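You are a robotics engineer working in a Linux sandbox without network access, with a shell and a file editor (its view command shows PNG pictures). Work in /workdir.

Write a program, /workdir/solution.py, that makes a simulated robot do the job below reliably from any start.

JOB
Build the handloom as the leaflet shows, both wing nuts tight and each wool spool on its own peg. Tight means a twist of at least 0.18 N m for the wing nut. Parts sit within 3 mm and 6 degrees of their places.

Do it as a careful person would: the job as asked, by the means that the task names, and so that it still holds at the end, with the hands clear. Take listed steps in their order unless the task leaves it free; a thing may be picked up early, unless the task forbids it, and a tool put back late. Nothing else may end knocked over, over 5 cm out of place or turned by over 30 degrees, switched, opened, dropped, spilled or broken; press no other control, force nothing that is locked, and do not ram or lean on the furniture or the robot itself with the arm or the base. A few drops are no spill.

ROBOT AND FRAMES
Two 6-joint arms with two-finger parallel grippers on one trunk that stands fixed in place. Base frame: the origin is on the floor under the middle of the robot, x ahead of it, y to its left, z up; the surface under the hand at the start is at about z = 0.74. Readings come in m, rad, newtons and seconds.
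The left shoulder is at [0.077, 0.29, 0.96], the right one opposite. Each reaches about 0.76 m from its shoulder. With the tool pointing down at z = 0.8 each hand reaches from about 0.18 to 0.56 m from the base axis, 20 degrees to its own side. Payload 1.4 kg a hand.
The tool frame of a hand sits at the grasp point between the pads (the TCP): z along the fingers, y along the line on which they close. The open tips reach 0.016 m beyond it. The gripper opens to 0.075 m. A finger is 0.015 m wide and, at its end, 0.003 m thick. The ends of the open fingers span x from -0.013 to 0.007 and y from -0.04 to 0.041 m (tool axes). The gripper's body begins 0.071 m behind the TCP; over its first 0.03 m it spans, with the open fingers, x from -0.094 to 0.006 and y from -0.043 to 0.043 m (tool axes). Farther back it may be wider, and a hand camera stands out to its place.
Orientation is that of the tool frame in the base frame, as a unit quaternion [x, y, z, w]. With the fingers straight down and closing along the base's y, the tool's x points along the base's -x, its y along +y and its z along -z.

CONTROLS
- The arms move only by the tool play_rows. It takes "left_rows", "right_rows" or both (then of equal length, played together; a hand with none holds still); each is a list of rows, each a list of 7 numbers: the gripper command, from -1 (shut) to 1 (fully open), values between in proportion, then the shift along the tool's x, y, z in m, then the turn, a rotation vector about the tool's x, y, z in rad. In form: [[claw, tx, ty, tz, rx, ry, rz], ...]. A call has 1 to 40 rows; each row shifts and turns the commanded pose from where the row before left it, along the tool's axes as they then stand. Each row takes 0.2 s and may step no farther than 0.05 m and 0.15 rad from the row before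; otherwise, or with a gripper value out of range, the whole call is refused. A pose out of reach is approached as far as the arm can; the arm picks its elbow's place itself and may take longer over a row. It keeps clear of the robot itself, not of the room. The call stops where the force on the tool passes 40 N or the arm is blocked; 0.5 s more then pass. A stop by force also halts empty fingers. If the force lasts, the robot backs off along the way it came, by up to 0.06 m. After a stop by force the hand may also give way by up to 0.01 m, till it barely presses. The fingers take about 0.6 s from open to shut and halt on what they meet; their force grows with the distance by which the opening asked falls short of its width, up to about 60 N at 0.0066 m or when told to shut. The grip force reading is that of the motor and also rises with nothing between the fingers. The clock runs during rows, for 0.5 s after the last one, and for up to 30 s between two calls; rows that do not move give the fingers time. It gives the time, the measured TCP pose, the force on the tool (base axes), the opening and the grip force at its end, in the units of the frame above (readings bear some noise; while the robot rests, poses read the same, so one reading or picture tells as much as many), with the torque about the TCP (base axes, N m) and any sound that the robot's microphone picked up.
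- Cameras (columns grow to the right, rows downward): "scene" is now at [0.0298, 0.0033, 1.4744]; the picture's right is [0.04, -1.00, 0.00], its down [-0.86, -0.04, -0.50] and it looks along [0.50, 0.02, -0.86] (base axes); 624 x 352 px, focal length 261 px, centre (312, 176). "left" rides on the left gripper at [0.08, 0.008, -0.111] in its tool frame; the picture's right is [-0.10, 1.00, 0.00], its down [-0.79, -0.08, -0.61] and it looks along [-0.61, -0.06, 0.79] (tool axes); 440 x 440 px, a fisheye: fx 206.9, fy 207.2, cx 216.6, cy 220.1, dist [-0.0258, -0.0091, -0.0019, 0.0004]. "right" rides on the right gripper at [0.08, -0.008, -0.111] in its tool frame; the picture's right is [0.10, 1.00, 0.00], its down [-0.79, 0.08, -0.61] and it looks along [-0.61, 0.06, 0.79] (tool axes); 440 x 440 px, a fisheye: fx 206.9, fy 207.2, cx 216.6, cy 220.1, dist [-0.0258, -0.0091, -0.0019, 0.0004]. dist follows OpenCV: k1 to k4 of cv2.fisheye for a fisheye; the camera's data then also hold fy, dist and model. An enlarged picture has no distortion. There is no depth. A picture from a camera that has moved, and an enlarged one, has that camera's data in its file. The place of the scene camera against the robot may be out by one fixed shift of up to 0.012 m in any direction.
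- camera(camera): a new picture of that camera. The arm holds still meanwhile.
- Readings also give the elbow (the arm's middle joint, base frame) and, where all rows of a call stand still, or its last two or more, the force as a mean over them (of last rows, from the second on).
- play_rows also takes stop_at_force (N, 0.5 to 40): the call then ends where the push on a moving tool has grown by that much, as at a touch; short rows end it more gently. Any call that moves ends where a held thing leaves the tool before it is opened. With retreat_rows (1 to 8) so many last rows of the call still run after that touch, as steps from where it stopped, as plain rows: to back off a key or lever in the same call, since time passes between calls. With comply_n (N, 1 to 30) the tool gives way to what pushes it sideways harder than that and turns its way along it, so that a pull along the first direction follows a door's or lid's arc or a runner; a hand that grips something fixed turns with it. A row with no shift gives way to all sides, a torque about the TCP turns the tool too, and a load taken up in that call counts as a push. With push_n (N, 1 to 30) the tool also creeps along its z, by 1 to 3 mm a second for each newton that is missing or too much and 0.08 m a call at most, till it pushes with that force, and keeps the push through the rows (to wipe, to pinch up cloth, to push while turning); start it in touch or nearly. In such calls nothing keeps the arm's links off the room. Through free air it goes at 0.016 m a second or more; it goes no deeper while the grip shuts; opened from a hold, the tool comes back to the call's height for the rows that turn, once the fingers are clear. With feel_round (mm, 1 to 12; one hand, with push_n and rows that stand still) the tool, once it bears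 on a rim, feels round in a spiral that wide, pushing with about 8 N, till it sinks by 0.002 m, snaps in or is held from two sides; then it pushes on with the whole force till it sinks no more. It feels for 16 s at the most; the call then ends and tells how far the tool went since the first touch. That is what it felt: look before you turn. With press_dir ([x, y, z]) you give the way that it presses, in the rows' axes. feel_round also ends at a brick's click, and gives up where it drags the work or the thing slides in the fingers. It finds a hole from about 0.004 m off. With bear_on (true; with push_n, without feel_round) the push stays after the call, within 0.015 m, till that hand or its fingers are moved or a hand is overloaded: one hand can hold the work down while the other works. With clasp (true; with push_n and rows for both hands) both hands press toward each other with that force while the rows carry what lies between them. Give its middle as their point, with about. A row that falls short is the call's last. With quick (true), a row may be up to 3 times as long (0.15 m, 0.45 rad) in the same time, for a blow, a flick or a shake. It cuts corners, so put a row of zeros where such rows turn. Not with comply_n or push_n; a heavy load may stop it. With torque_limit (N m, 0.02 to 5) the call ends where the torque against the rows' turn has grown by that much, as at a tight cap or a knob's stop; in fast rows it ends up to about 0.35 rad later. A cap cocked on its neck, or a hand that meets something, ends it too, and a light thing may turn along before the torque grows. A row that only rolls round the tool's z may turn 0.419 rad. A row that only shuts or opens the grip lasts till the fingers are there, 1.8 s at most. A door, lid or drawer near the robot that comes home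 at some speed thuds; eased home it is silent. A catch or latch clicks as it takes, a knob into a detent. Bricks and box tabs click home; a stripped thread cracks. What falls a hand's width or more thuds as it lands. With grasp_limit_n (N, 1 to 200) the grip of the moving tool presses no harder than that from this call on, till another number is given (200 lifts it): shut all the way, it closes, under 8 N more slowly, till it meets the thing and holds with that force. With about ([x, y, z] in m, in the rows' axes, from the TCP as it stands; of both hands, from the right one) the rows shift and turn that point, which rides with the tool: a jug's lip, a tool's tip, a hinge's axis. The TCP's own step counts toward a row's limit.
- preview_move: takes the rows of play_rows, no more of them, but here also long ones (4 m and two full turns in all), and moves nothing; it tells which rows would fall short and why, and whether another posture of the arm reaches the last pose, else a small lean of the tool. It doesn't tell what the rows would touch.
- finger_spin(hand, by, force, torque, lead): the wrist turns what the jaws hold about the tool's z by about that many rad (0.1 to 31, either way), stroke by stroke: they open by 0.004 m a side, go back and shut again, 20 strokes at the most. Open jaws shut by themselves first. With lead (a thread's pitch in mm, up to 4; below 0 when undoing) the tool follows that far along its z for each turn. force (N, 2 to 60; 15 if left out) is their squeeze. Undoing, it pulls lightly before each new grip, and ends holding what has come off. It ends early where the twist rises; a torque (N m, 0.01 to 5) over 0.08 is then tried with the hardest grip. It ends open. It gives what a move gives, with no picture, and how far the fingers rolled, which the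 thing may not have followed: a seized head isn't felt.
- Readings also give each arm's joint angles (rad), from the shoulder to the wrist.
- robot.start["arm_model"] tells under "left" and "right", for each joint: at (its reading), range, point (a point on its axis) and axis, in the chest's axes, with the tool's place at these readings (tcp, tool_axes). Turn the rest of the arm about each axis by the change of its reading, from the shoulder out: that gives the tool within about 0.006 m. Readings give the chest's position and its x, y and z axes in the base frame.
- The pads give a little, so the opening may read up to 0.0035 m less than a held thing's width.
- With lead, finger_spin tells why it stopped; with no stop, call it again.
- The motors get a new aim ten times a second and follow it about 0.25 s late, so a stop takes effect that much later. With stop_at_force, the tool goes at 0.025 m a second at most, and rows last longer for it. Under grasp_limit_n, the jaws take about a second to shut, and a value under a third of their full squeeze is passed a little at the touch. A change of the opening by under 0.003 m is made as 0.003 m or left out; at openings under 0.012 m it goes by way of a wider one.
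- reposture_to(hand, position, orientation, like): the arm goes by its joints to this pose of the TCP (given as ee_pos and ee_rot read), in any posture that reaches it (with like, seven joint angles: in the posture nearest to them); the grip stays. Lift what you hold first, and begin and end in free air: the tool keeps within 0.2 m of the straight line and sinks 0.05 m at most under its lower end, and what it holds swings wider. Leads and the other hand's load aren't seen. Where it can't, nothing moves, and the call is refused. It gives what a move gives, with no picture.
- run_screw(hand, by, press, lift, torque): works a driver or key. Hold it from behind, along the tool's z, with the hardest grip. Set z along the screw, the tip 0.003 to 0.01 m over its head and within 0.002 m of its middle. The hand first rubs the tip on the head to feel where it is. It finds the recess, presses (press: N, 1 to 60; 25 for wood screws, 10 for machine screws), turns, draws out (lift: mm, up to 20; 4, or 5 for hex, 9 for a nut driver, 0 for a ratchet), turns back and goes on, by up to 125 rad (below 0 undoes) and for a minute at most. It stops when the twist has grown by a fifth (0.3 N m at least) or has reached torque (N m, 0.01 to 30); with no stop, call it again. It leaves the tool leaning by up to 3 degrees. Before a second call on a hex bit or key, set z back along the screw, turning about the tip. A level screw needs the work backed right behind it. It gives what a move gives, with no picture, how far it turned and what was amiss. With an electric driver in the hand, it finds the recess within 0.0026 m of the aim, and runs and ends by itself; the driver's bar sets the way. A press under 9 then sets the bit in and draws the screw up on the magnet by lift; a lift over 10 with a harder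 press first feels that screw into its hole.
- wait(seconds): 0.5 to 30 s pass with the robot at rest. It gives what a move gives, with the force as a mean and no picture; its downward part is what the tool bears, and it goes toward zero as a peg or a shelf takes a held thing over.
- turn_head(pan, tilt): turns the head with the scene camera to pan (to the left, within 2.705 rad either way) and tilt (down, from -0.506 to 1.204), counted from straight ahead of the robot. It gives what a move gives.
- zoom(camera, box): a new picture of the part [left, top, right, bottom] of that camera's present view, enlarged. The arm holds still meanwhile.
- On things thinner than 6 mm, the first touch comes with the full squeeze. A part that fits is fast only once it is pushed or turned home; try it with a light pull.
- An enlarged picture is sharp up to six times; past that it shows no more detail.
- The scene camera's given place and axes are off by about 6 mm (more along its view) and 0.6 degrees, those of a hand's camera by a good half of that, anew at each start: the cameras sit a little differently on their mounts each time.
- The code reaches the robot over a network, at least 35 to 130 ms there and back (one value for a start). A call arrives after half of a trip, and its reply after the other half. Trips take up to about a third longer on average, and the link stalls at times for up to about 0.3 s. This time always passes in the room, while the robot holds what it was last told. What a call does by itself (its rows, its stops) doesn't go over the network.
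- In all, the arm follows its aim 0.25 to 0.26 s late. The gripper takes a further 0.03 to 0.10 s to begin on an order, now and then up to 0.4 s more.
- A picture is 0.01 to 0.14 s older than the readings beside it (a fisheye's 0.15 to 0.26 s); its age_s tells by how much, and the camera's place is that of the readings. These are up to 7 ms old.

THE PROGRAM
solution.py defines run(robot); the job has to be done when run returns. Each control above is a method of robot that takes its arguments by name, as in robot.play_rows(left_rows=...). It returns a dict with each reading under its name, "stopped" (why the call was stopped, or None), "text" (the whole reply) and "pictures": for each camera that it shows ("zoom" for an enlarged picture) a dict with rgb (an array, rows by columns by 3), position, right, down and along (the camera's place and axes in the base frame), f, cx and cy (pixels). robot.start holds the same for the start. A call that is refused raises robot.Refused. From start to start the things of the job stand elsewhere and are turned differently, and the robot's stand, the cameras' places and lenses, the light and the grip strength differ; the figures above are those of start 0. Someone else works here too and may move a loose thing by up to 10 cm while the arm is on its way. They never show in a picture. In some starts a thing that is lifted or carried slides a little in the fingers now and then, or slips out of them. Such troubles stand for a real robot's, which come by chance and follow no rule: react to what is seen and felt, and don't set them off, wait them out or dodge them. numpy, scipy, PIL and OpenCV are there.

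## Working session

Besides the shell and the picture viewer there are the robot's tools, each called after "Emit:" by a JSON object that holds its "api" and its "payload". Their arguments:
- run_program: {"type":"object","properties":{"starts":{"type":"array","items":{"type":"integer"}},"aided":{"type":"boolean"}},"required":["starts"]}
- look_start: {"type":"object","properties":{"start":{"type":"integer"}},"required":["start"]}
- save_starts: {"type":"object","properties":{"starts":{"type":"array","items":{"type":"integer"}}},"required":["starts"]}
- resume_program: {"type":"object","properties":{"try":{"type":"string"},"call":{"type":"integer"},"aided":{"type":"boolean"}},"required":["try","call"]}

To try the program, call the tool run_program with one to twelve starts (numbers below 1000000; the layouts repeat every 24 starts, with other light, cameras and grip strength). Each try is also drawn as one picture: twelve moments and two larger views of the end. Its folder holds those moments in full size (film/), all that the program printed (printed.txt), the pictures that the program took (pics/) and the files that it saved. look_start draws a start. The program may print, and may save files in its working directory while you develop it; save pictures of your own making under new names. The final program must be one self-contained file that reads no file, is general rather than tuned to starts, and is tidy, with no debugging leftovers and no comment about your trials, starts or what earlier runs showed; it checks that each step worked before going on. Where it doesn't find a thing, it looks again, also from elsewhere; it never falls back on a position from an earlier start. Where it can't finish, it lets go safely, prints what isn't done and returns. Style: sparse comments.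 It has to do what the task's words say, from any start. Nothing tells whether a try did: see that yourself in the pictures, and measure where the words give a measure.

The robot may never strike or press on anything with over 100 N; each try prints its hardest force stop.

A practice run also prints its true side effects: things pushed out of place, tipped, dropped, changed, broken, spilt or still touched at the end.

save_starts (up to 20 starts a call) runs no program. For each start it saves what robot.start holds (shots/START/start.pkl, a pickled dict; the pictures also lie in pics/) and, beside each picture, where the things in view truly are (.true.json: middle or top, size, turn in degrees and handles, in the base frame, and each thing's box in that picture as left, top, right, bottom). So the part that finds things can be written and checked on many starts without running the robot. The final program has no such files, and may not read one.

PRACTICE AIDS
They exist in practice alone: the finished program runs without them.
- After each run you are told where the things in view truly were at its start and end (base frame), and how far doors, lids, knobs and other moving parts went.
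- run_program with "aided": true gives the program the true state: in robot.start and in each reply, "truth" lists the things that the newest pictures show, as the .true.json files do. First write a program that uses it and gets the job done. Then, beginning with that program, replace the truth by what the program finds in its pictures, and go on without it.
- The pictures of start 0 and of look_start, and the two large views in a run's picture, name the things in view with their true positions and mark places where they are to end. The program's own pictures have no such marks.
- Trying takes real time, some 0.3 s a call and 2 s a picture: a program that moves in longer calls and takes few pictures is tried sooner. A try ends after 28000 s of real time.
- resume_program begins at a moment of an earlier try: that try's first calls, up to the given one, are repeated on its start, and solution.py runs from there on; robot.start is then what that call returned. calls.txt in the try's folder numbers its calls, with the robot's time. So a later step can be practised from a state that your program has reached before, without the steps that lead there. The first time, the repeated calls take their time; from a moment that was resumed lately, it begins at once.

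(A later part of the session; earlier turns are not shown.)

```bash
cd /workdir; cat src/f_parts.py src/g_survey.py
```

```text
# ---------------------------------------------------------------- how the parts lie, how they are held and where they go

LEANS = np.arange(-20, 66, 7.5)
STEEP = LEANS[LEANS < 45]  # at greater leans the camera sees a long part end on
WOOL = {"red": (0.60, 0.19, 0.21), "blue": (0.16, 0.27, 0.57), "cream": (0.33, 0.34, 0.33), "orange": (0.53, 0.31, 0.16)}
# Places on the tray's racks: x, y, z and heading.
RACKS = {"post": [(49, -200, 7, 0), (121, -200, 7, 0)], "lower beam": [(123, 0, 13.7, 0)], "top beam": [(53, 0, 13.7, 0)],
         "rod": [(0, -319.5, 21, 90)]}


def grip(point, yaw, lean):
    """The tool's pose with its pads at a point (mm), headed and leaned by so many degrees."""
    return pose(np.array(point) * MM, yaw=yaw * DEG) @ turned(EY, -lean * DEG) @ DOWN @ pose(-PAD)


def low(z, lean):
    return z + 2.4 * abs(np.sin(2 * lean * DEG))


class Kind:
    """A sort of part: its order of symmetry about z, the ways it can lie and its grasps."""

    def __init__(self, name, count, order, rests, *grasps):
        self.name, self.count, self.shape, self.racks = name, count, SHAPES[name], RACKS.get(name, [])
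        rows = [(grip(point, yaw, lean), width * MM, cost) for family in grasps for point, yaw, lean, width, cost in family]
        self.grasps = Grasps(self.shape, *(np.array(column) for column in zip(*rows)))
        thin = self.grasps.only(self.grasps.width < 1.5 * THIN)
        self.families = [self.grasps] + [self.grasps.askew(tip * DEG, 0) for tip in (6, 12, 18, 24)]
        self.families += [thin.askew(tip * DEG, twist * DEG) for tip in (0, 12) for twist in (20, 35, 50) if len(thin.T)]
        self.same = yaws(order)
        if name == "rod":
            self.same = (turned(EY, span(45, 15) * DEG)[:, None] @ self.same).reshape(-1, 4, 4)
        self.stances = [self.resting(rot(np.array(turn) * DEG), np.arange(0, full, step)) for turn, full, step in rests]

    def resting(self, R, headings):
        """Poses that lay the part, turned by R and then to each heading, on z = 0 with its middle over the origin."""
        return turned(EZ, headings * DEG) @ pose(-np.r_[(R @ self.shape.middle)[:2], (self.shape.corners @ R[2]).min()], R)


UP = (0, 0, 0)
KINDS = {kind.name: kind for kind in (
    Kind("post", 2, 4, [], [((0, 0, 150), 0, a, 15.7, abs(a - 25) / 100) for a in np.arange(-20, 81, 10)]),
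    Kind("lower beam", 1, 2, [(UP, 180, 3)],
         [((0, -118, 14), 90, a, 34, (a - 45) / 10) for a in (48, 50, 52)],
         [((0, y, low(9, a)), 90, a, 34, (y / 90) ** 2) for y in range(-90, 91, 30) for a in STEEP]),
    Kind("top beam", 1, 2, [(UP, 180, 3)],
         [((0, y, low(6, a)), 90, a, 34, (y / 90) ** 2) for y in range(-75, 76, 25) for a in STEEP]),
    Kind("rod", 1, 2, [(UP, 180, 3)], [((0, y, low(-1, a)), 90, a, 14, (y / 70) ** 2) for y in range(-60, 61, 20) for a in STEEP]),
    Kind("spool", 4, 24, [(UP, 1, 1)], [((0, 0, z), 0, a, 37, abs(z - 30) / 40) for z in (28, 36) for a in LEANS]),
    Kind("bracket", 2, 1, [(UP, 360, 15)], [((0, 0, low(8, a)), yaw, a, 32, 0) for yaw in (0, 180) for a in LEANS],
         [((-46.5, 0, low(z, a)), yaw, a, 16, z / 10) for z in (10, 13) for yaw in (0, 180) for a in LEANS],
         [((-17, 0, low(9, a)), yaw, a, 66, 1) for yaw in (90, -90) for a in LEANS],
         [((-46.6, 0, low(15, a)), yaw, a, 6.7, 3) for yaw in (90, -90) for a in LEANS]),
    Kind("nut", 2, 2, [(UP, 180, 18)], [((0, 0, low(7.8, a)), 0, a, 17, 0) for a in LEANS],
         [((0, 0, 13.5), 90, a, 41, 1) for a in LEANS], [((x, 0, 16), 0, a, 3.6, 2.5) for x in (-16, 16) for a in LEANS]))}


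class Part(Node):
    def __init__(self, kind, T):
        super().__init__(kind.name, T, kind.shape)
        self.kind, self.slot, self.colour = kind, None, None
        self.refusals, self.alarms, self.doubted, self.tight = 0, 0, False, False

    def corners(self):
        return apply(self.T, self.shape.corners)


class Slot:
    """A part's place on the base, the heights above it at which it threads on, and the points that must line up."""

    def __init__(self, name, kind, place, gates, keys=((0, 0, 0),)):
        self.name, self.kind, self.part, self.setbacks = name, KINDS[kind], None, 0
        self.seats = pose(np.array(place) * MM) @ (yaws(24) if kind == "nut" else self.kind.same)
        self.gates, self.keys = np.array(gates) * MM, np.array(keys) * MM
        self.top = self.gates[0, 0] + 0.018
        self.slack = 1.8 * MM if kind == "rod" else 2.7 * MM

    def suits(self, part):
        return part.kind is self.kind and part.slot is None and part.name in (self.kind.name, self.name)

    def done(self):
        return self.part is not None and not self.part.doubted and (self.part.tight or self.kind.name != "nut")


def leaflet_steps():
    sides = (("right", -100), ("left", 100))
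    ends = ((0, -100, 0), (0, 100, 0))
    corners = ((-8, -8, 0), (8, 8, 0))
    return ([Slot(side + " post", "post", (40, y, 6.5), [(19.5, 0.9)], corners) for side, y in sides[::-1]]
            + [Slot("lower beam", "lower beam", (40, 0, 41.3), [(163, 2.5), (134, 2), (70, 1.1)], ends)]
            + [Slot(side + " bracket", "bracket", (40, y, 111), [(93.5, 2), (64, 0.9)], corners) for side, y in sides]
            + [Slot("heddle rod", "rod", (4.7, 0, 125.4), [(13, 1.1)], ends)]
            + [Slot("top beam", "top beam", (40, 0, 175.6), [(29, 1.1)], ends)]
            + [Slot(side + " wing nut", "nut", (40, y, 200), [(4.5, 0.7)]) for side, y in sides[::-1]]
            + [Slot(colour + " spool", "spool", (-46.1, y, 25.7), [(30, 1.1)]) for colour, y in zip(WOOL, PEGS[::-1])])


# ---------------------------------------------------------------- finding things

SURE = 0.63
LEVELS = TABLE + np.array([0, 6, 13.7, 31.7]) * MM


def patch(middle, x, y, step):
    return middle + grid(span(x, step), span(y, step), [0])


def refine(view, node, known):
    """Fit one thing to a view; gives how sure the match is."""
    family = [node] + [n for n in known if node in n.chain()[1:]]
    fit([view], family, {node: spread(4, 0.01, 0.01, 6)}, known, (5, 4, 2, 1.5))
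    return agreement(family)


def search(view, node, stances, spots, cover, slack=2, wood=None):
    """Try a thing in each stance at each spot, ignoring what `cover` hides; gives the likeliest poses with their scores."""
    rest = copy.copy(view)
    rest.maps = {slack: view.edge_map(slack) * (1 - cv2.dilate(silhouette(view, cover), np.ones((3, 3))))}
    cells = np.unique(np.floor(spots[:, :2] / 0.16), axis=0, return_inverse=True)[1].ravel()
    found = []
    for group in (spots[cells == k] for k in np.unique(cells)):
        steps = group - group.mean(0)
        for stance in stances:
            node.T = pose(group.mean(0)) @ stance
            score = sweep(rest, [node], node, np.c_[steps, 0 * steps], slack=slack, most=110)
            if wood is not None:
                inner = 0.8 * node.shape.skin[::len(node.shape.skin) // 40] + 0.2 * node.shape.middle
                uv, J = view.slope(apply(node.T, inner))
                share = view.sample(uv + np.einsum("nij,kj->kni", J, steps), wood).mean((1, 2))
                score *= np.minimum(0.3 + share, 1)
            found.append((score.max(), pose(group[score.argmax()]) @ stance))
    return sorted(found, key=lambda f: -f[0])[:8]


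class Scene:
    """What stands on the table."""

    def __init__(self):
        self.tray, self.base, self.leaflet = (Node(name, np.eye(4), SHAPES[name]) for name in ("tray", "base", "leaflet"))
        self.racks, self.floor = (Node(name, np.eye(4), SHAPES[name], self.tray) for name in ("racks", "floor"))
        self.marks = [self.tray, self.racks, self.base]
        self.parts, self.slots = [], leaflet_steps()
        self.white = np.ones(3)

    def loose(self):
        return [part for part in self.parts if part.parent is None]

    def nearest_seat(self, part, slot):
        return slot.seats[np.linalg.norm(between(self.base.T @ slot.seats, part.T[None])[:, 3:], axis=1).argmin()]

    def offset(self, part, seat, keys):
        """How far the part's key points are from where they would be in a seat: sideways and upward."""
        d = apply(part.T, keys) - apply(self.base.T @ seat, keys)
        return np.linalg.norm(d[:, :2], axis=1).max(), d[:, 2].max()

    def seat(self, part, slot):
        part.T = self.base.T @ self.nearest_seat(part, slot)
        part.ride(self.base)
        part.slot, slot.part = slot, part

    def lose(self, part):
        self.parts.remove(part)
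        if part.slot:
            part.slot.part = None

    def locate(self, view, node, spots, turn, step, known):
        """Keep a large thing where it still matches, else search for it."""
        was, things = node.T, known + self.marks + self.parts
        if node.p.any() and refine(view, node, things) > 0.5:
            if norm(between(was, node.T) * [1, 1, 1, 0, 0, 0.15]) < 4 * MM:
                node.T = was
            return
        found = []
        for _, node.T in search(view, node, turned(EZ, span(turn, step) * DEG), spots, known, 4):
            found.append((refine(view, node, things), node.T))
        sure, node.T = max(found, key=lambda f: f[0])
        if sure < 0.3:
            node.T = was
            raise Setback("the %s is not to be seen" % node.name)

    def settle(self, view, part):
        """Slide a part along the line of sight onto the lowest surface where it has room."""
        T, P = part.T, apply(part.T, part.shape.skin)
        middle, bottom = P.mean(0), part.corners()[:, 2].min()
        sole = ((0.7 * P + 0.3 * middle) * [1, 1, 0] + (bottom + 2.5 * MM) * EZ)[P[:, 2] < P[:, 2].min() + 1.5 * MM]
        sight = middle - view.eye.p
        for level in LEVELS:
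            shift = sight * (level - bottom) / sight[2]
            part.T = pose(shift) @ T
            if all(n.shape.distance(apply(inv(n.T), sole + shift)).min() > 0 for n in (self.floor, self.racks, self.base)):
                break

    def guesses(self, view, part, known):
        """Batches of scored poses to try: in the racks, lying on the table, lying on the base."""
        yield [(0.6, self.tray.T @ pose(np.array(place) * MM, yaw=yaw * DEG)) for *place, yaw in part.kind.racks]
        rgb = cv2.blur(view.rgb, (3, 3)) / self.white
        warm = np.clip(((rgb[..., 0] - rgb[..., 2]) / (rgb.sum(2) + 0.1) - 0.02) / 0.04, 0, 1).astype(np.float32)
        wood = warm * (1 - silhouette(view, known))
        spots = apply(self.tray.T, patch([0.1, 0, FLOOR - TABLE], 0.315, 0.6, 0.003))
        uv = view.project(spots + 0.02 * EZ)
        spots = spots[view.inside(uv) & (view.sample(uv, cv2.blur(wood, (41, 41)))[:, 0] > 0.05)]
        for stances in part.kind.stances:
            yield search(view, part, stances, spots, known, wood=None if part.kind.name == "spool" else wood)
        spots = apply(self.base.T, patch([0, 0, 0.0257], 0.075, 0.135, 0.003))
        for stances in part.kind.stances:
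            yield search(view, part, stances, spots, [n for n in known if n is not self.base])

    def find(self, view, kind, hands):
        """Look for one more part of a kind."""
        part, known = Part(kind, np.eye(4)), hands + self.marks + self.parts + [self.leaflet]
        best, where = 0.0, None
        for lying, batch in enumerate(self.guesses(view, part, known)):
            for score, part.T in batch:
                if score > 0.3 and refine(view, part, known) > 0.3:
                    if lying:
                        self.settle(view, part)
                    sure = (3 * refine(view, part, known) + score) / 4
                    core = apply(part.T, 0.7 * part.shape.skin + 0.3 * part.shape.middle)
                    if sure > best and all((n.shape.distance(apply(inv(n.T), core)) < 0).mean() < 0.1 for n in self.parts):
                        best, where = sure, part.T
            if best > SURE:
                break
        self.note("   find", kind.name, "%.2f" % best, where if where is None else where[:3, 3])
        if best > SURE:
            part.T = where
            self.parts.append(part)
        return best > SURE

    def find_missing(self, view, hands):
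        for kind in KINDS.values():
            while sum(part.kind is kind for part in self.parts) < kind.count and self.find(view, kind, hands):
                if kind.name == "spool":
                    self.parts[-1].colour = self.colour(view, self.parts[-1])
        spools = [part for part in self.parts if part.kind.name == "spool"]
        if spools:
            apart = [[norm(spool.colour - wool) for wool in WOOL.values()] for spool in spools]
            for i, k in zip(*linear_sum_assignment(apart)):
                spools[i].name = list(WOOL)[k] + " spool"

    def colour(self, view, spool):
        P = spool.shape.skin[abs(spool.shape.skin[:, 2] - 0.025) < 0.012]
        eye = apply(inv(spool.T), view.eye.p)
        P = apply(spool.T, P[P[:, :2] @ eye[:2] > 0.011 * norm(eye[:2])])
        rgb = np.median(view.sample(view.project(P)), axis=0) / self.white
        return rgb / rgb.sum()

    def update(self, view, hands):
        """Bring the model up to date from a view of the whole table."""
        first = not self.leaflet.p.any()
        if not first:
            things = self.marks + [part for part in self.parts if part not in hands]
            fit([view], things, {view.eye.parent: spread(5, 8, 0.5, 0.3)}, things + hands, (6, 4, 2, 1.5))
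        self.locate(view, self.tray, patch([0.46, -0.03, TABLE], 0.16, 0.2, 0.004), 6, 1, hands)
        middle = apply(self.tray.T, [-0.075, 0, FLOOR - TABLE])
        self.locate(view, self.base, patch(middle, 0.11, 0.11, 0.004), 30, 3, hands + [self.tray])
        if first:
            flat = spread(9, 0.01, 0.01, 1)
            fit([view], self.marks, {view.eye.parent: spread(0.1, 8, 0.6, 0.01), self.tray: flat, self.base: flat}, self.marks)
            self.locate(view, self.leaflet, patch(apply(self.tray.T, [0.22, 0, 0]), 0.08, 0.1, 0.004), 20, 2, self.marks)
            beside = apply(self.tray.T, grid(span(0.15, 0.01), [-0.42, 0.42], [0]))
            self.white = np.median(view.sample(view.project(beside)), axis=0)
        for part in [part for part in self.parts if part.parent in (None, self.base)]:
            was = part.T
            refine(view, part, hands + self.marks + self.parts)
            amiss = part.points > 15 and part.match < 0.5
            self.note("   check", part.name, "%.2f %d" % (part.match, part.points), part.p - was[:3, 3])
            if part.slot:
                part.doubted, part.T = part.doubted or amiss or norm(part.p - was[:3, 3]) > 6 * MM, was
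            elif amiss:
                self.lose(part)
        self.find_missing(view, hands)
```

```bash
cd /workdir; cat src/h_cell.py; cat dev.py; cat L; cat py; cat /tmp/ed.py
```

```text
# ---------------------------------------------------------------- the workplace, as the robot sees it

ON_TABLE = spread(2, 0.1, 0.1, 3)


class Cell(Scene):
    def __init__(self, robot):
        super().__init__()
        self.robot, self.head, self.stale = robot, None, True
        self.rng = np.random.default_rng(0)
        self.arms = [Arm(robot, side) for side in ("left", "right")]
        self.room = [Node("stand", np.eye(4), STAND), Node("table", np.eye(4), TABLETOP), self.floor, self.leaflet]

    def other(self, arm):
        return self.arms[arm is self.arms[0]]

    def obstacles(self, *but):
        return [n for n in self.room + self.marks + self.parts if n not in but]

    def blockers(self, own):
        return self.marks + self.parts + own.body[:5] + self.other(own).body

    def survey(self):
        """With both arms out of the way, go over the table with the head's camera."""
        for arm in self.arms:
            self.park(arm)
        pictures = [self.robot.camera(camera="scene")["pictures"]["scene"]]
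        self.head = self.head or Node("head", camera_pose(pictures[0]))
        for left, top in itertools.product((0, 208, 416), (70, 187)):
            pictures.append(self.robot.zoom(camera="scene", box=[left, top, left + 208, top + 117])["pictures"]["zoom"])
        view = overhead([View(picture, self.head) for picture in pictures], np.array([0.15, -0.74]), np.array([0.9, 0.66]))
        self.update(view, [arm.held for arm in self.arms if arm.held] + self.arms[0].body + self.arms[1].body)
        self.stale = False
        return view

    def calibrate(self, arm):
        """Find how the camera sits on the hand, from its view of the fingers."""
        basis = np.diag(spread(2.5, 2.5, 0.4, 0.4))
        for gap in (0.06, 0.016):
            arm.jaws(gap, rows=4)
            views = arm.pictures(np.vstack([apply(n.T, n.shape.corners[:16]) for n in arm.tips]))
            if gap > 0.05:
                steps = grid(span(7, 0.7), span(7, 0.7), span(9, 3), [0], [0], [0]) @ freedom(arm.eye.T, arm.eye, 1).T
                arm.eye.T = moved(arm.eye.T, steps[sweep(views[0], arm.tips, arm.eye, steps, arm.body[:4], 1).argmax()])
            cov = fit(views, arm.tips, {arm.eye: basis}, arm.body[:4], (4, 3, 2, 1.5))[arm.eye]
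            basis = np.linalg.cholesky(4 * cov)

    def look(self, arm, foci=(), target=None, leeway=ON_TABLE, play=0.5):
        """Fix the hand's pose against the things in view, along with that of the loose parts, a target and a held part."""
        views, blockers = arm.pictures(*foci), self.blockers(arm)
        things = [n for n in self.marks + self.parts if n is not arm.held]
        before, anchor = {n: n.local for n in self.marks + self.parts}, arm.anchor
        arm.forget()
        doubt = arm.doubt(arm.q)
        blur = (norm(doubt[3:]) + norm(doubt[:3]) / 0.25) / DEG
        free = {part: ON_TABLE for part in self.loose()}
        free.update({arm.tool: doubt, self.base: spread(play, 0.05, 0.05, 0.6 * play)})
        if target:
            free[target] = leeway
        for wide in (min(2 * blur, 9) * (blur > 1), 9):
            steps = grid([0], [0], [0], span(wide, 0.4), span(wide, 0.4), span(0.7 * wide, 1.5)) @ freedom(arm.eye.T, arm.eye, 1).T
            best = steps[sweep(views[0], things, arm.tool, steps, blockers, 2, arm.eye.p).argmax()]
            arm.tool.T = turned(best[3:], 1, arm.eye.p) @ arm.tool.T
            fit(views[:1], things, {arm.tool: doubt}, blockers, (5, 3), {n: MM for n in things})
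            if agreement(things) > 0.5:
                break
            arm.update(arm.q)
        trust = {n: 0.5 * MM for n in things if n not in free}
        for thorough in (False, True):
            if arm.held:
                free[arm.held] = self.regrip(arm, views, blockers, thorough)
            if target:
                self.pick_out(target, views, blockers, thorough)
            cov = fit(views, self.marks + self.parts, free, blockers, (4, 3, 2, 1.5), trust)
            amiss = [n for n in (arm.held, target) if n and n.points > 25 and n.match < 0.6]
            if not amiss:
                break
        fair = agreement(things) > 0.4
        for node in before:
            if not fair or (node in free and node.match < (0.45 if node in (target, arm.held, self.base) else 0.7)):
                node.local = before[node]
        if fair:
            arm.learn(arm.q, arm.tool.T, cov[arm.tool])
        arm.update(arm.q)
        if not fair:
            raise Setback("the %s camera does not show what it should" % arm.side)
        if self.base.points > 60 and self.base.match < 0.3:
            raise Setback("the base is not where it was")
        for part in self.loose():
            if part.points > 40 and part.match < 0.3 and norm(part.p - arm.tool.p) < 0.25 and part.alarms < 2:
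                self.stale, part.alarms = True, part.alarms + 1
        if arm.held:
            arm.held.doubted = arm.held in amiss and arm.held.match < 0.45
            arm.anchor = anchor if arm.held.doubted else arm.anchor
        if target in amiss and target.match < 0.45:
            raise Missing("the %s is not where it was" % target.name)
        return views

    def pick_out(self, part, views, blockers, thorough):
        """Find a nut's heading on its stud; if need be, a part that hangs above its seat, or a loose one that lies a little off."""
        if part.slot and part.kind.name == "nut":
            hunt(views, part, part.T @ yaws(30)[:15], np.eye(4), grid([0], [0], span(1 + 8 * thorough, 1), [0], [0], [0]), blockers)
        elif part.slot and thorough:
            poses = raised(part.T, np.arange(0, part.slot.top, 0.01))
            hunt(views, part, poses, np.eye(4), grid([0], [0], span(5, 1), [0], [0], [0]), blockers)
        elif thorough:
            poses = turned(EZ, span(12, 4) * DEG, part.p) @ part.T
            hunt(views, part, poses, np.eye(4), grid(span(12, 1), span(12, 1), [0], [0], [0], [0]), blockers)

    def regrip(self, arm, views, blockers, thorough):
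        """Find whether the held part has slid or swung between the pads; gives its remaining freedom."""
        part, pads = arm.held, arm.tool.T @ pose(PAD)
        part.local = arm.anchor
        fine = min(0.05 / np.linalg.norm(part.corners() - pads[:3, 3], axis=1).max(), 1.4)
        slide, swing = (12, 40) if thorough else (3, 0)
        poses = turned(pads[:3, 1], span(swing, 10) * DEG, pads[:3, 3]) @ part.T
        tries = grid(span(slide, 1), [0], span(slide, 1), [0], span(6, fine), [0])
        hunt(views, part, poses, pads, tries, blockers, 0.4 / np.clip(part.points, 5, 100))
        arm.anchor = part.local
        return freedom(pads, part, [0.8, 0.5, 0.8, 0.7, 1.5, 0.7])

    def travel(self, arm, T):
        self.park(self.other(arm))
        way = route(arm, arm.postures(T[None])[0], self.obstacles(arm.held) + self.other(arm).body)
        arm.lag, arm.parked = (arm.lag + np.outer([-1, 1], FRICTION)) / 2, False
        arm.follow([q for a, b in zip(way, way[1:]) for q in arm.steps(a, b, 0.03)])

    def park(self, arm):
        if not arm.parked:
            self.travel(arm, arm.home)
            arm.go_home()

    def tour(self, arm):
        """Learn the arm's errors from a few places high over the tray."""
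        self.calibrate(arm)
        for x, y, z, yaw, lean in ((0.30, 0.3, 1.03, -10, 5), (0.40, 0.12, 1.06, -50, 25), (0.36, 0.30, 1.01, -70, 20)):
            T = pose((x, self.base.p[1] + y * arm.out, z)) @ grip((0, 0, 0), yaw * arm.out, lean)
            if arm.solve(T)[1] > 0:
                self.travel(arm, T)
                self.look(arm, play=2.5)
        arm.toured = True

    def lookouts(self, arm, target, distance, *see_through):
        """Free tool poses from which the hand's camera has a clear view of a point, the steepest views first."""
        R = np.array([grip((0, 0, 0), yaw, lean) for lean in range(-10, 66, 15) for yaw in span(150, 15)])
        sight = R[:, :3, :3] @ [-0.3, 0, 0.95]
        T = pose(target - distance * sight - R[:, :3, :3] @ arm.eye.local[:3, 3], R[:, :3, :3])
        Q, room = arm.solve(T)
        keep = np.flatnonzero(room > 0.15)
        if len(keep):
            keep = keep[clearance(arm, Q[keep], self.obstacles()) > 0.02]
        for node in self.obstacles(*see_through):
            back = inv(node.T)
            keep = keep[~node.shape.hides(apply(back, target), apply(back, target - distance * sight[keep]))]
        return T[keep]

    def scout(self, wanted):
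        """Go over the table with the hands' cameras till wanted() finds something."""
        for x, y in itertools.product((0.22, 0.05, -0.12), (-0.3, 0.3, -0.1, 0.1)):
            spot, arm = apply(self.tray.T, [x, y, 0.04]), self.arms[y < 0]
            for T in self.lookouts(arm, spot, 0.3)[:1]:
                self.travel(arm, T)
                view = overhead(self.look(arm), spot[:2] - 0.16, spot[:2] + 0.16)
                self.find_missing(view, arm.body[:4])
            if wanted():
                return
import glob, json, pickle, sys, time
for _f in sorted(glob.glob('/workdir/src/*.py')):
    exec(compile(open(_f).read(),_f,'exec'))
from PIL import Image
np.set_printoptions(precision=2,suppress=True,linewidth=170)
def load(path):
    j=json.load(open(path[:-4]+'.json')); j={k:(np.array(v) if isinstance(v,list) else v) for k,v in j.items()}
    j['rgb']=np.array(Image.open(path).convert('RGB')); return j
def draw(view,nodes,blockers=(),scale=2,spacing=3):
    im=cv2.resize(view.rgb.astype(np.uint8),None,fx=scale,fy=scale,interpolation=cv2.INTER_CUBIC)
    for node,P,T,w in outline(view,nodes,blockers,spacing):
        uv=(view.project(apply(node.T,P))+0.5)*scale-0.5
        for (u,v),k in zip(uv,w): cv2.circle(im,(int(round(u*16)),int(round(v*16))),14,(0,255,0) if k==1 else (255,0,255),-1,cv2.LINE_AA,4)
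    return im
def save(name,ims,cols=2):
    h=max(i.shape[0] for i in ims);w=max(i.shape[1] for i in ims);rows=(len(ims)+cols-1)//cols
    M=np.zeros((h*rows,w*cols,3),np.uint8)
    for k,i in enumerate(ims): M[(k//cols)*h:(k//cols)*h+i.shape[0],(k%cols)*w:(k%cols)*w+i.shape[1]]=i
    Image.fromarray(M).save('/workdir/v/'+name+'.png')
_d,_s=draw,save
_h=open('/workdir/hook.py').read();exec(compile(_h[:_h.index("SAVE=dict")],'hook','exec'));draw2=draw;draw,save=_d,_s
def raw(path):
    root,memo=pickle.load(open(path,'rb'))
    job,arm,vs,target=unflat(root,memo);views=[]
    for d in vs:
        v=object.__new__(View);v.__dict__.update(d);v.rgb=v.rgb.astype(np.float32);v.maps={};views.append(v)
    for a in job.arms:
        for n,(s,_,_) in zip(a.body,[(FINGERS[x][k],0,0) for k in (0,1) for x in (1,-1)]): n.shape=s
    return job,arm,views,target
class _R: calls=0
def ck(path):
    ROBOT[0]=_R();return restore(path)

def shot_things(s):
    th={}
    for c in ['scene','left','right']:
        for t in json.load(open(f'/workdir/shots/{s}/pics/000_{c}.true.json'))['things']: th[(t['name'],tuple(t['centre']))]=t
    return list(th.values())
def shot_job(s):
    r=_R();r.start=pickle.load(open(f'/workdir/shots/{s}/start.pkl','rb'));job=Job(r);truth_world(job,shot_things(s))
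    for a in job.arms: a.update(a.joints(a.home)[0]);a.parked=True
    return job
Scene.note=lambda s,*a:print(*[x*1e3 if isinstance(x,(np.ndarray,np.floating)) else x for x in a])
#!/bin/bash
# L run start from to [width]: log lines between calls
awk -v a=$3 -v b=$4 '$1>=a && $1<=b' /workdir/runs/$1_start$2/log.txt | grep -vE "CHECKP|   check| step " | sed -E 's/ +/ /g; s/\[ /[/g; s/ \]/]/g; s/ [0-9.]+s$//; s/(-?)0\.([] ])/0\2/g' | cut -c1-${5:-230}
#!/bin/bash
cd /workdir; PYTHONPATH=/workdir:$PYTHONPATH OMP_NUM_THREADS=1 OPENBLAS_NUM_THREADS=1 exec python3 "$@"
def sub(path,a,b):
    path='/workdir/src/'+path if '/' not in path else path
    s=open(path).read(); assert s.count(a)==1,(path,s.count(a),a); open(path,'w').write(s.replace(a,b))
```

```bash
cd /workdir; cat src/i_job.py
```

```text
# ---------------------------------------------------------------- taking and setting parts

NUDGES = np.array([(0, 0, 0), (0, 0, 0), (1, 0, 0), (-1, 0, 0), (0, 1, 0), (0, -1, 0)]) * MM
LIFT, DETOUR = 0.04, 6.0


class Handler(Cell):
    def costs(self, arm, part, grasps, places, height):
        return rate(arm, grasps, places, height, self.obstacles(part))

    def fitting(self, arm, part, grasps, slot):
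        """Costs and ways out, by seat and grasp, of fitting a part; a pinch on a thin edge is too weak for that."""
        cost, way = self.costs(arm, part, grasps.squared(), self.base.T @ slot.seats, slot.top)
        return np.where(grasps.width < THIN, np.inf, cost), way

    def rests(self, part):
        """Poses on the tray or beside it, well clear of everything, where a part can be set down for a new grasp."""
        spots = patch([0, 0, 0], 0.12, 0.48, 0.04)
        spots[:, 2] = (FLOOR - TABLE) * (abs(spots[:, 1]) < 0.37)
        spots, others = apply(self.tray.T, spots), [n for n in self.marks + self.parts if n is not part]
        room = np.min([n.shape.distance(apply(inv(n.T), spots + 0.007 * EZ)) for n in others], 0)
        sides = [], []
        for spot in spots[np.argsort(np.hypot(*(spots - self.base.p)[:, :2].T) - 4 * np.minimum(room, 0.08))]:
            found = sides[int(spot[1] > self.base.p[1])]
            if len(found) < 100:
                places = pose(spot) @ part.kind.resting(np.eye(3), np.arange(0, 360, 30))
                found += list(places[clearances([(part.shape, places, 0)], others, 0.02).min((1, 2)) > 0.008])
        return np.reshape(sides[0] + sides[1], (-1, 4, 4))

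    def onward(self, part, slot):
        """The resting poses from which some arm can take a part to its slot, and the cost of that."""
        places, grasps = self.rests(part), part.kind.grasps
        total = np.full(len(places), np.inf)
        for arm in self.arms if len(places) else ():
            put = self.fitting(arm, part, grasps, slot)[0].min(0) + grasps.cost
            best = np.argsort(put)[:8]
            total = np.minimum(total, (self.costs(arm, part, grasps.only(best), places, LIFT)[0] + put[best]).min(1))
        return places, np.minimum(total, 4 * DETOUR)

    def plan(self, slot, parts):
        """The best way to take one of some parts, in a grasp that can fit it or else set it down; None if there is none."""
        plans, takes, onward = [(np.inf, None)], [], {}

        def best():
            return min(plans, key=lambda plan: plan[0])

        def add(put, arm, part, grasps, take, way):
            turn, i = np.unravel_index((take + put).argmin(), take.shape)
            plans.append((take[turn, i] + put[i], (arm, part, slot.kind.same[turn], grasps.only(i), way[turn, i])))

        for grasps, part, arm in itertools.product(slot.kind.families, parts, self.arms):
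            if grasps is slot.kind.grasps or best()[0] > grasps.cost.min() + 2:
                take, way = self.costs(arm, part, grasps, part.T @ slot.kind.same, LIFT)
                take = take + grasps.cost + self.rng.uniform(0, min(slot.setbacks, 3), take.shape)
                rows = np.flatnonzero(np.isfinite(take.min(0)))
                if len(rows):
                    takes.append((arm, part, grasps.only(rows), take[:, rows], way[:, rows]))
                    add(self.fitting(arm, part, grasps.only(rows), slot)[0].min(0), *takes[-1])
        for arm, part, grasps, take, way in takes:
            if best()[0] > take.min() + DETOUR:
                places, then = onward[part] = onward.get(part) or self.onward(part, slot)
                if len(places):
                    rows = np.argsort(take.min(0))[:8]
                    put = self.costs(arm, part, grasps.only(rows).squared(), places, LIFT)[0] + then[:, None]
                    add(put.min(0) + DETOUR - 2, arm, part, grasps.only(rows), take[:, rows], way[:, rows])
        self.cost = best()[0]
        return best()[1]

    def slot_for(self, part):
        return next(slot for slot in self.slots if slot.suits(part) and not slot.part)

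    def clear_way(self, slot, parts):
        """A plan to take up the thing that keeps the hands from some parts."""
        near = sorted(self.loose(), key=lambda other: min(norm(other.p - part.p) for part in parts))
        for other in [other for other in near if other not in parts][:4]:
            self.parts.remove(other)
            freed = self.plan(slot, parts)
            self.parts.append(other)
            if freed:
                return self.plan(self.slot_for(other), [other])

    def fetch(self, slot):
        """Take up a part for a slot; one that is on its way into it is not drawn out again."""
        parts = list(filter(slot.suits, self.parts))
        offsets = [self.offset(part, self.nearest_seat(part, slot), slot.keys) for part in parts]
        begun = [part for part, (side, above) in zip(parts, offsets) if side < 0.012 and -0.012 < above < slot.gates[-1, 0] - 2.5 * MM]
        plan = self.plan(slot, begun or parts) or self.clear_way(slot, begun or parts)
        if not plan:
            raise Setback("no way to bring the %s" % slot.name)
        arm, part, turn, grasp, way = plan
        part.T = part.T @ turn
        self.note("plan", slot.name, arm.side, "%.1f" % self.cost, part.name, part.p, apply(grasp.T, PAD), grasp.T[:3, 2],
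                  "skew %.0f" % (norm(between(grasp.T, grasp.square)[3:]) / DEG), way)
        self.take(arm, part, grasp, way)
        if part in begun:
            arm.bound = slot
        else:
            arm.glide(raised(arm.tool.T, LIFT), 0.004)
            self.look(arm, [part.corners()])
            self.withdraw(arm)

    def steer(self, arm, where, back, keys, close, look):
        """Approach and look till the key points, which ride with the tool, are where they would be with it at where()."""
        for _ in range(4):
            arm.approach(where(), back)
            look()
            miss = apply(where(), keys()) - apply(arm.tool.T, keys())
            self.note("  steer", miss[np.linalg.norm(miss, axis=1).argmax()])
            miss = np.linalg.norm(miss * [1, 1, 0.35], axis=1).max()
            if miss < close:
                return
        if miss > close + 3 * MM:
            raise Setback("the %s hand does not come to its place" % arm.side)

    def take(self, arm, part, grasp, way):
        def at(distance):
            return backed(part.T @ grasp.T, way, distance)

        def look():
            self.look(arm, [apply(at(0), box(-20, 20, -30, 30, 0, 20) * MM)], part)
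            if self.stale:
                raise Setback("something has been moved")

        arm.jaws(grasp.gap)
        self.travel(arm, at(BACK_OFF))
        look()
        back = (at(0.014) - at(0))[:3, 3]
        self.steer(arm, lambda: at(0.022), back, lambda: [PAD], 2.5 * MM, look)
        self.steer(arm, lambda: at(0), back, lambda: [PAD], 1.3 * MM, look)
        arm.jaws(0, rows=3, grasp_limit_n=25 if part.kind.name == "spool" or grasp.width < THIN else 200)
        self.note("gap", arm.gap, grasp.width)
        if not max(0.75 * grasp.width - 2 * MM, EMPTY) < arm.gap < 1.1 * grasp.width + 4 * MM:
            raise Setback("the %s is not in the fingers" % part.name)
        part.ride(arm.tool)
        slid = pose(-PAD) @ part.local @ grasp.T @ pose(PAD)
        part.local = pose(slid[:3, 3] * [1, 0, 1] + PAD, rot(rotvec(slid[:3, :3]) * EY)) @ pose(-PAD) @ inv(grasp.square)
        arm.held, arm.anchor, part.points = part, part.local, 100

    def lower(self, arm, seat, slot=None):
        """Bring the held part straight down to a pose in the base's frame, lining it up afresh at each of a slot's gates."""
        part, keys = arm.held, slot.keys if slot else np.zeros((1, 3))

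        def at(height, nudge=NUDGES[0]):
            return pose(nudge + height * EZ) @ self.base.T @ seat @ inv(part.local)

        def look():
            spots = apply(part.T, keys)
            spots = spots if np.ptp(spots, axis=0).max() > 0.1 else spots.mean(0)[None]
            self.look(arm, [p + box(-15, 15, -15, 15, -15, 20) * MM for p in spots])
            if slot and part.doubted:
                raise Setback("the %s has shifted in the fingers" % part.name)
            return self.offset(part, seat, keys)

        if not arm.bound:
            self.travel(arm, at(slot.top if slot else 0.03))
        side, above = look()
        for height, close in slot.gates if slot and not arm.bound else ():
            for nudge in NUDGES:
                self.steer(arm, lambda: at(height + 0.004, nudge), 0.014 * EZ, lambda: apply(part.local, keys), close, look)
                arm.glide(at(max(height - 0.007, -0.003), nudge), 0.002)
                side, above = look()
                self.note("gate", height, side, above)
                if above < max(height - 2.5 * MM, 1.5 * MM):
                    break
            else:
                raise Setback("the %s does not go on" % part.name)
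        arm.bound = slot
        for press in (0.003, 0.008, 0.014):
            if above > 1.2 * MM or (slot and side > 0.7 * slot.slack):
                arm.glide(at(-press if above > 1.2 * MM else MM), 0.003)
                before, (side, above) = above, look()
                self.note("down", side, above)
                if before - 0.7 * MM < above < 4 * MM and above > 1.2 * MM:
                    break

    def let_go(self, arm):
        """Open the fingers; a part that was going into a slot counts as fitted till it is checked."""
        part, slot, arm.held, arm.bound = arm.held, arm.bound, None, None
        part.ride(None)
        part.doubted = bool(slot)
        if slot:
            self.seat(part, slot)
        arm.unclamp(arm.gap + SPARE + 2 * MM)

    def in_hand(self, arm):
        return Grasps(arm.held.shape, inv(arm.held.local)[None], np.array([arm.gap]), np.zeros(1))

    def set_down(self, arm):
        """Leave the held part on the tray, where it can be taken in a better grasp."""
        part = arm.held
        places, onward = self.onward(part, self.slot_for(part))
        if len(places):
            cost, way = self.costs(arm, part, self.in_hand(arm), places, LIFT)
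            cost = cost[:, 0] + onward
        if not len(places) or not np.isfinite(cost.min()):
            raise Setback("no place to set the %s down" % part.name)
        place = places[cost.argmin()]
        self.note("set down", place[:3, 3], "%.1f" % cost.min())
        self.lower(arm, inv(self.base.T) @ place)
        self.let_go(arm)
        part.T, part.refusals = pose(np.r_[part.p[:2], place[2, 3]], yaw=yaw_of(part.T)), 0
        arm.glide(backed(arm.tool.T, way[cost.argmin(), 0], BACK_OFF), 0.006)
        self.look(arm, [part.corners()], part)

    def deliver(self, arm, slot):
        """Fit the held part, or set it down if this grasp does not serve."""
        part = arm.held
        cost, way = (x[:, 0] for x in self.fitting(arm, part, self.in_hand(arm), slot))
        turns = np.cumprod([np.roll(cost, k) < 3 for k in range(1, 9)], 0).sum(0) * (slot.kind.name == "nut")
        best = (cost - 0.3 * turns).argmin()
        self.note("deliver", "%.1f" % cost[best], turns[best])
        if not arm.bound and (cost[best] > 2 * DETOUR or part.refusals > 2):
            return self.set_down(arm)
        part.refusals += 1
        if arm.bound:
            turns[best] = 0
        self.lower(arm, self.nearest_seat(part, slot) if arm.bound else slot.seats[best], slot)
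        if turns[best]:
            self.swing(arm, part, arm.tool.T, np.arange(1, 3 * turns[best] + 1) * 5 * DEG, 3 * MM)
        self.let_go(arm)
        arm.glide(backed(arm.tool.T, way[best], BACK_OFF), 0.006)
        self.inspect(arm, part)

    def swing(self, arm, nut, start, angles, press):
        """Turn the tool clockwise about a nut's axis, through angles from a pose."""
        arm.follow(arm.postures(raised(turned(EZ, -angles, nut.p) @ start, -press)))

    def inspect(self, arm, part):
        """Check that a fitted part is in its seat; one that is not counts as loose again, or as lost."""
        seat, slot, part.doubted = part.local, part.slot, False
        try:
            self.look(arm, [part.corners()], part, spread(1, 1, 1.5, 3))
        except Missing:
            self.lose(part)
            raise
        off = between(seat, part.local)
        self.note("inspect", off[:3], (off[3:] / DEG).round(1).tolist(), "%.2f %d" % (part.match, part.points))
        if norm(off[:3]) > slot.slack or norm(off[3:5]) > 5.5 * DEG:
            part.ride(None)
            part.slot = slot.part = None
            raise Setback("the %s is not in its seat" % slot.name)
        part.local = pose(np.r_[seat[:2, 3], part.local[2, 3]], yaw=yaw_of(part.local)) if part.kind.name == "nut" else seat

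    def verify(self, slot):
        """Have a hand's camera tell whether a slot holds its part."""
        part = slot.part
        if part is None:
            part = Part(slot.kind, self.base.T @ slot.seats[0])
            part.name, part.colour = (slot.name, WOOL[slot.name.split()[0]]) if slot.kind.name == "spool" else (part.name, None)
        middle = apply(part.T, part.shape.middle)
        for arm in self.arms[::1 if middle[1] > 0 else -1]:
            for T in self.lookouts(arm, middle, 0.22, part)[:1]:
                self.travel(arm, T)
                if slot.part is None:
                    self.parts.append(part)
                    self.seat(part, slot)
                return self.inspect(arm, part)

    def withdraw(self, arm):
        """Get the hand, with what it holds, straight out into free air."""
        ways = []
        for way in (1,) if arm.held else (0, 1):
            Q, room = arm.solve(backed(arm.tool.T, way, np.arange(0.005, 0.22, 0.005)[:, None]))
            free = clearance(arm, Q, self.obstacles(arm.held))
            end = np.argmax(np.r_[(free > 0.01) | (room < -0.1), True][:len(Q)])
            ways.append((free[:end + 1].mean() - (room[end] < -0.1), list(Q[:end + 1])))
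        path = max(ways, key=lambda w: w[0])[1]
        if len(path) > 1:
            arm.follow(path)
```

```bash
cd /workdir; cat src/j_job.py; ls runs | tail -20; df -h /workdir | tail -1
```

```text
# ---------------------------------------------------------------- the wing nuts, and the job as a whole

NUT_GRIPS = np.array([grip((0, 0, 12), 0, lean) for lean in (10, 20, 30, 40, 50, 60)])
NUT_GAP, NOTCH = 0.056, 5 * DEG
PITCH, NUT_SEAT = 1.25 * MM, 191.8 * MM
SNUG, TIGHT = 0.1, 0.33  # N m, with room for the error of the reading


class Job(Handler):
    def wrench(self, nut):
        """By arm, heading and lean: what a notch of a stroke on the nut is worth there, and the way in."""
        grips = Grasps(nut.shape, NUT_GRIPS, np.full(len(NUT_GRIPS), NUT_GAP - SPARE), None)
        cost, way = np.swapaxes([self.costs(arm, nut, grips, pose(nut.p) @ yaws(72), MM) for arm in self.arms], 0, 1)
        if not np.isfinite(cost.min()):
            raise Setback("no hand can turn the nut")
        return 1 - (cost - np.sort(cost.min((0, 2)))[8]).clip(-0.3, None) / 1.2, way

    def next_stroke(self, nut, worth, last, snug):
        """Arm, lean, first heading and notches of the best stroke; a snug nut is gripped by its wing tips."""
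        strokes = []
        for quarter in (1, 3) if snug else range(4):
            heading = yaw_of(nut.T) + quarter * np.pi / 2
            gain = np.cumsum(worth[:, (round(heading / NOTCH) - np.arange(38)) % 72], 1)[:, 2:]
            if snug:
                gain = np.minimum(gain, 8) + 0.01 * gain
            if last:
                gain[last[0], :, last[1]] += 5 - 4 * snug
            side, notches, lean = np.unravel_index(gain.argmax(), gain.shape)
            strokes.append((gain.max(), side, lean, heading, notches + 2))
        if np.isfinite(max(strokes)[0]):
            return max(strokes)[1:]
        if not snug:
            raise Setback("no hand can turn the nut")
        return self.next_stroke(nut, worth, last, False)

    def surround(self, arm, nut, grasp, way, swing):
        """Bring the open fingers round a nut on its stud: by a swing about it if one is given, else from outside."""
        def at(distance):
            return backed(pose(nut.p) @ grasp, way, distance)

        def look():
            self.look(arm, [nut.corners()], nut, spread(0.3, 0.7, 0.1, 4))
            axis = apply(self.base.T, nut.slot.seats[0, :3, 3])
            nut.T = pose(np.r_[axis[:2], nut.p[2]], yaw=yaw_of(nut.T))

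        if swing is None:
            arm.jaws(NUT_GAP)
            self.travel(arm, at(BACK_OFF))
        else:
            arm.arrive(arm.postures(turned(EZ, np.linspace(-swing, 0, int(abs(swing) / 0.1) + 2), nut.p) @ at(0)))
        look()
        miss = between(at(0) @ pose(PAD), arm.tool.T @ pose(PAD))
        self.note("  round", miss[:3], "%.0f" % (miss[5] / DEG))
        if norm(miss[:3]) > 2.5 * MM:
            back = (at(0.014) - at(0))[:3, 3]
            if swing is None:
                self.steer(arm, lambda: at(0.022), back, lambda: [PAD], 2.5 * MM, look)
            self.steer(arm, lambda: at(0), back, lambda: [PAD], 2 * MM, look)

    def stroke(self, arm, nut, notches, idle):
        """Grip the nut and turn it, in short steps near the beam; gives the greatest twist felt."""
        arm.jaws(0, rows=3, grasp_limit_n=200)
        if arm.gap < 10 * MM:
            raise Setback("the nut is not in the fingers")
        to_go, start, gap = (nut.local[2, 3] - NUT_SEAT) / PITCH, arm.tool.T, arm.gap
        done, twists = 0, [0.0]
        while done < notches and twists[-1] < TIGHT:
            more = min(notches - done, notches if to_go > 2 else 1 if twists[-1] > SNUG else 2)
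            self.swing(arm, nut, start, (done + np.arange(1, more + 1)) * NOTCH, 3 * MM * (to_go > 5.5))
            done += more
            twists.append(arm.twist - np.median(idle))
            if len(idle) < 12 and twists[-1] < TIGHT:
                idle.append(arm.twist)
        turn = between(start, arm.tool.T)[5]
        nut.T = raised(turned(EZ, turn, nut.p) @ nut.T, turn / (2 * np.pi) * PITCH)
        self.note("stroke", arm.side, "n %d turn %.0f to go %.1f gap %.1f %.1f idle %.2f" % (
            notches, turn / DEG, to_go, gap * 1e3, arm.gap * 1e3, np.median(idle)), np.round(twists[1:], 2).tolist())
        arm.unclamp(NUT_GAP)
        return max(twists)

    def screw(self, nut):
        """Turn a nut down its stud, stroke by stroke, till it is tight."""
        worth, ways = self.wrench(nut)
        arm = last = None
        idle, snug, stalls = ([0.08], [0.08]), False, 0
        for _ in range(90):
            side, lean, heading, notches = self.next_stroke(nut, worth, last, snug)
            swing = None
            if last == (side, lean):
                now = yaw_of(arm.tool.T @ inv(NUT_GRIPS[lean]))
                swing = (heading - now + 0.5) % (2 * np.pi) - 0.5
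                if worth[side, np.rint(np.linspace(now, now + swing, 72) / NOTCH).astype(int)[2:] % 72, lean].min() < -3:
                    swing = None
            if arm and swing is None:
                self.withdraw(arm)
            arm, last = self.arms[side], (side, lean)
            self.surround(arm, nut, pose(yaw=heading) @ NUT_GRIPS[lean], ways[side, round(heading / NOTCH) % 72, lean], swing)
            across = abs(wrap(heading - yaw_of(nut.T), np.pi))
            self.note("  heading %.0f lean %d across %.0f" % (heading / DEG, lean, across / DEG))
            if 15 * DEG < across < 82 * DEG:
                continue
            twist = self.stroke(arm, nut, notches, idle[side])
            to_go = (nut.local[2, 3] - NUT_SEAT) / PITCH
            snug, stalls = snug or (to_go < 1.6 and twist > SNUG), stalls + 1 if twist > TIGHT else 0
            if stalls > 2 or (stalls and to_go < 0.8):
                break
        self.withdraw(arm)
        self.inspect(arm, nut)
        for slot in self.slots:
            if slot.kind.name == "rod" and slot.part:
                slot.part.doubted = True
        nut.tight = stalls > 0 and nut.local[2, 3] < NUT_SEAT + 2 * MM
        if not nut.tight:
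            raise Setback("the nut does not come tight")

    def recover(self):
        """After a setback: see what the hands still hold, draw them out and go over the table again."""
        for arm in self.arms:
            if arm.held and arm.gap < EMPTY:
                self.lose(arm.held)
                arm.held = arm.bound = None
            if arm.bound:
                self.let_go(arm)
            elif not arm.held and arm.claw == -1 and arm.gap > EMPTY:
                arm.unclamp(arm.gap + SPARE)
            if not arm.parked:
                self.withdraw(arm)
        self.survey()

    def work_on(self, slot):
        """Take the next step towards filling a slot."""
        def at_hand():
            return any(map(slot.suits, self.parts))

        holder = next((arm for arm in self.arms if arm.held), None)
        if holder and slot.suits(holder.held) and not slot.part:
            self.deliver(holder, slot)
        elif holder:
            self.set_down(holder)
        elif slot.part and slot.part.doubted:
            self.verify(slot)
        elif slot.part:
            self.screw(slot.part)
        elif at_hand():
            self.fetch(slot)
        else:
            self.survey()
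            if not at_hand() and slot.setbacks % 2:
                self.verify(slot)
            if not at_hand() and not slot.part:
                self.scout(at_hand)
                if not at_hand():
                    raise Setback("the %s is not to be found" % slot.name)

    def prepare(self):
        for arm in self.arms:
            arm.go_home()
        self.robot.turn_head(pan=0.0, tilt=1.04)

    def undone(self):
        return [slot for slot in self.slots if not slot.done()]

    def build(self):
        """Work through the leaflet's steps, and go over the finished loom once more."""
        for _ in range(200):
            slot = (self.undone() or self.slots[-1:])[0]
            untried = [arm for arm in self.arms if not arm.toured]
            try:
                self.note("step", slot.name)
                if self.stale or slot.done():
                    self.recover()
                    if not self.undone():
                        return
                elif untried:
                    self.tour(untried[-1])
                else:
                    self.work_on(slot)
            except (Setback, self.robot.Refused) as why:
                self.note("SETBACK", slot.name, why)
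                self.stale, slot.setbacks = True, slot.setbacks + 1
                if slot.setbacks > 8:
                    print("giving up:", why)
                    return

    def stand_down(self):
        """Leave nothing in the hands, and draw them clear."""
        for arm in self.arms:
            for step in (self.let_go if arm.bound else self.set_down,) * bool(arm.held) + (self.withdraw, self.park):
                try:
                    step(arm)
                except (Setback, self.robot.Refused) as why:
                    print("while standing down:", why)


def run(robot):
    job = Job(robot)
    job.prepare()
    job.build()
    if job.undone():
        job.stand_down()
        print("not done:", ", ".join(slot.name for slot in job.undone()))
    else:
        print("the loom is built")
031_start0
031_start1
031_start13
031_start2
031_start6
031_start9
032_start0
032_start1
032_start13
032_start14
032_start18
032_start2
032_start20
032_start23
032_start3
032_start5
032_start6
032_start9
033_start3
034_start1
/dev/vda        252G  6.7G   75G   9% /
```

```bash
cd /workdir; for s in 0 1 2 3 5 6 9 13 14 18 20 23; do echo "== $s: $(tail -1 runs/032_start$s/log.txt | cut -c1-8)"; grep SETBACK runs/032_start$s/log.txt | cut -c1-120 | awk '{k=$0; sub(/^[0-9]+ /,"",k); if(k==p){n++}else{if(p!="")print f, p, (n>1?"x"n:""); p=k; n=1; f=$1}} END{if(p!="")print f,p,(n>1?"x"n:"")}' | sed 's/SETBACK //'; done; cat x/keep.py
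```

```text
== 0: 1276 SET
298 left bracket the bracket is not in the fingers 
1046 right wing nut the right wing nut is not in its seat x9
== 1: 678 SETB
229 lower beam the lower beam is not in its seat x2
310 lower beam the lower beam is not to be found 
329 lower beam the lower beam is not in its seat 
477 lower beam the lower beam does not go on x3
671 lower beam no place to set the lower beam down x2
== 2: 1306    
267 left bracket the bracket is not in the fingers 
== 3: 1398    
203 lower beam the right hand does not come to its place 
1302 cream spool the cream spool is not where it was 
== 5: 1212    
395 left wing nut the right hand does not come to its place 
== 6: 1392 SET
749 right wing nut the right camera does not show what it should 
1185 blue spool the left hand does not come to its place 
1187 blue spool the left arm fell short: out of reach 
1291 blue spool the blue spool does not go on 
1292 blue spool the left arm fell short: out of reach 
1324 blue spool the left hand does not come to its place 
1326 blue spool the left arm fell short: out of reach x4
== 9: 2140 SET
279 lower beam the lower beam does not go on x2
523 right bracket the bracket does not go on x3
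849 heddle rod the right arm fell short: stopped in row 1 (right hand): the held thing left the tool; the comman 
1907 orange spool the left hand does not come to its place 
1909 orange spool the left arm fell short: out of reach x3
1966 orange spool the left arm fell short: stopped in row 13 (left hand): the held thing left the tool; the comm 
1975 orange spool no place to set the orange spool down 
2028 orange spool the orange spool is not to be found x3
== 13: 1577    
389 left bracket the bracket does not go on 
1392 heddle rod the base is not where it was 
== 14: 1595 SET
1146 right wing nut the left arm fell short: stopped in row 4 (left hand): the held thing left the tool; the com x2
1434 orange spool the left hand does not come to its place 
1436 orange spool the left arm fell short: out of reach 
1488 orange spool the left hand does not come to its place 
1490 orange spool the left arm fell short: out of reach 
1530 orange spool the left hand does not come to its place 
1532 orange spool the left arm fell short: out of reach 
1571 orange spool the right arm fell short: out of reach x3
== 18: 1229    
241 left bracket the bracket is not in the fingers 
== 20: 1779    
441 left wing nut the nut is not where it was 
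1171 right wing nut the left arm fell short: stopped in row 4 (left hand): the held thing left the tool; the com 
1281 blue spool the left arm fell short: out of reach x3
1508 orange spool the orange spool does not go on 
1509 orange spool the left arm fell short: out of reach 
1604 orange spool the orange spool does not go on 
1605 orange spool the left arm fell short: out of reach 
1706 orange spool the orange spool does not go on 
1707 orange spool the left arm fell short: out of reach 
== 23: 1396 CHE
360 heddle rod the heddle rod is not in its seat x4
1273 right wing nut the nut is not where it was 
1386 blue spool the left arm fell short: out of reach 
@guarded
def run(robot):
    ROBOT[0]=Proxy(robot);job=Job(ROBOT[0]);job.arms[1].go_home();arm=job.arms[0]
    T0=pose((0.36,0.0,1.0),yaw=-0.3)@DOWN
    arm.play([T0]*3)
    def rows(Ts):
        out=[];A=arm.aim
        for T in Ts:
            s=inv(A)@T;out.append([1.0]+s[:3,3].tolist()+rotvec(s[:3,:3]).tolist());A=T
        return out
    for y,z,yaw,lean in ((-.105,.83,0,40),(0.1,.83,0,40),(0.1,.83,0,0),(0.1,.79,0,20),(0.1,.87,0,40),(0.1,.9,0,40),(0.1,.83,-60,20),(0.0,.80,-90,0),(0.2,.80,0,-20)):
        G=grip((0,0,0),yaw,lean);G[:3,3]=0
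        xs=np.linspace(0.38,0.19,39);Ts=[pose((x,y,z))@G for x in xs]
        r=robot.preview_move(left_rows=rows([raised(Ts[0],.1)]+Ts))
        log(y,z,yaw,lean,r['text'][:900])
        Q,room=arm.joints(np.array(Ts));d=clearances(arm.pieces(Q,.075),[job.room[0]],.1)[:,:,0]
        log([(k+2,round(d[k].min()*1e3),int(d[k].argmin())) for k in range(0,39,2)])
    G=grip((0,0,0),0,40);G[:3,3]=0
    for x in (0.345,0.335,0.325,0.315):
        for z in (0.9,0.86,0.83,0.81):
            T=pose((x,0.1,z))@G;arm.play([T]*3)
            d=clearances(arm.pieces(arm.q[None],.075),[job.room[0]],.1)[0,:,0]
            log(x,z,dd(T,arm.unfold(arm.q)[1]),'%.0f'%(d.min()*1e3),ROBOT[0].last['left_force'],ROBOT[0].text[:200].replace('\n',' | '))
        arm.play([pose((x,0.1,.93))@G])
```

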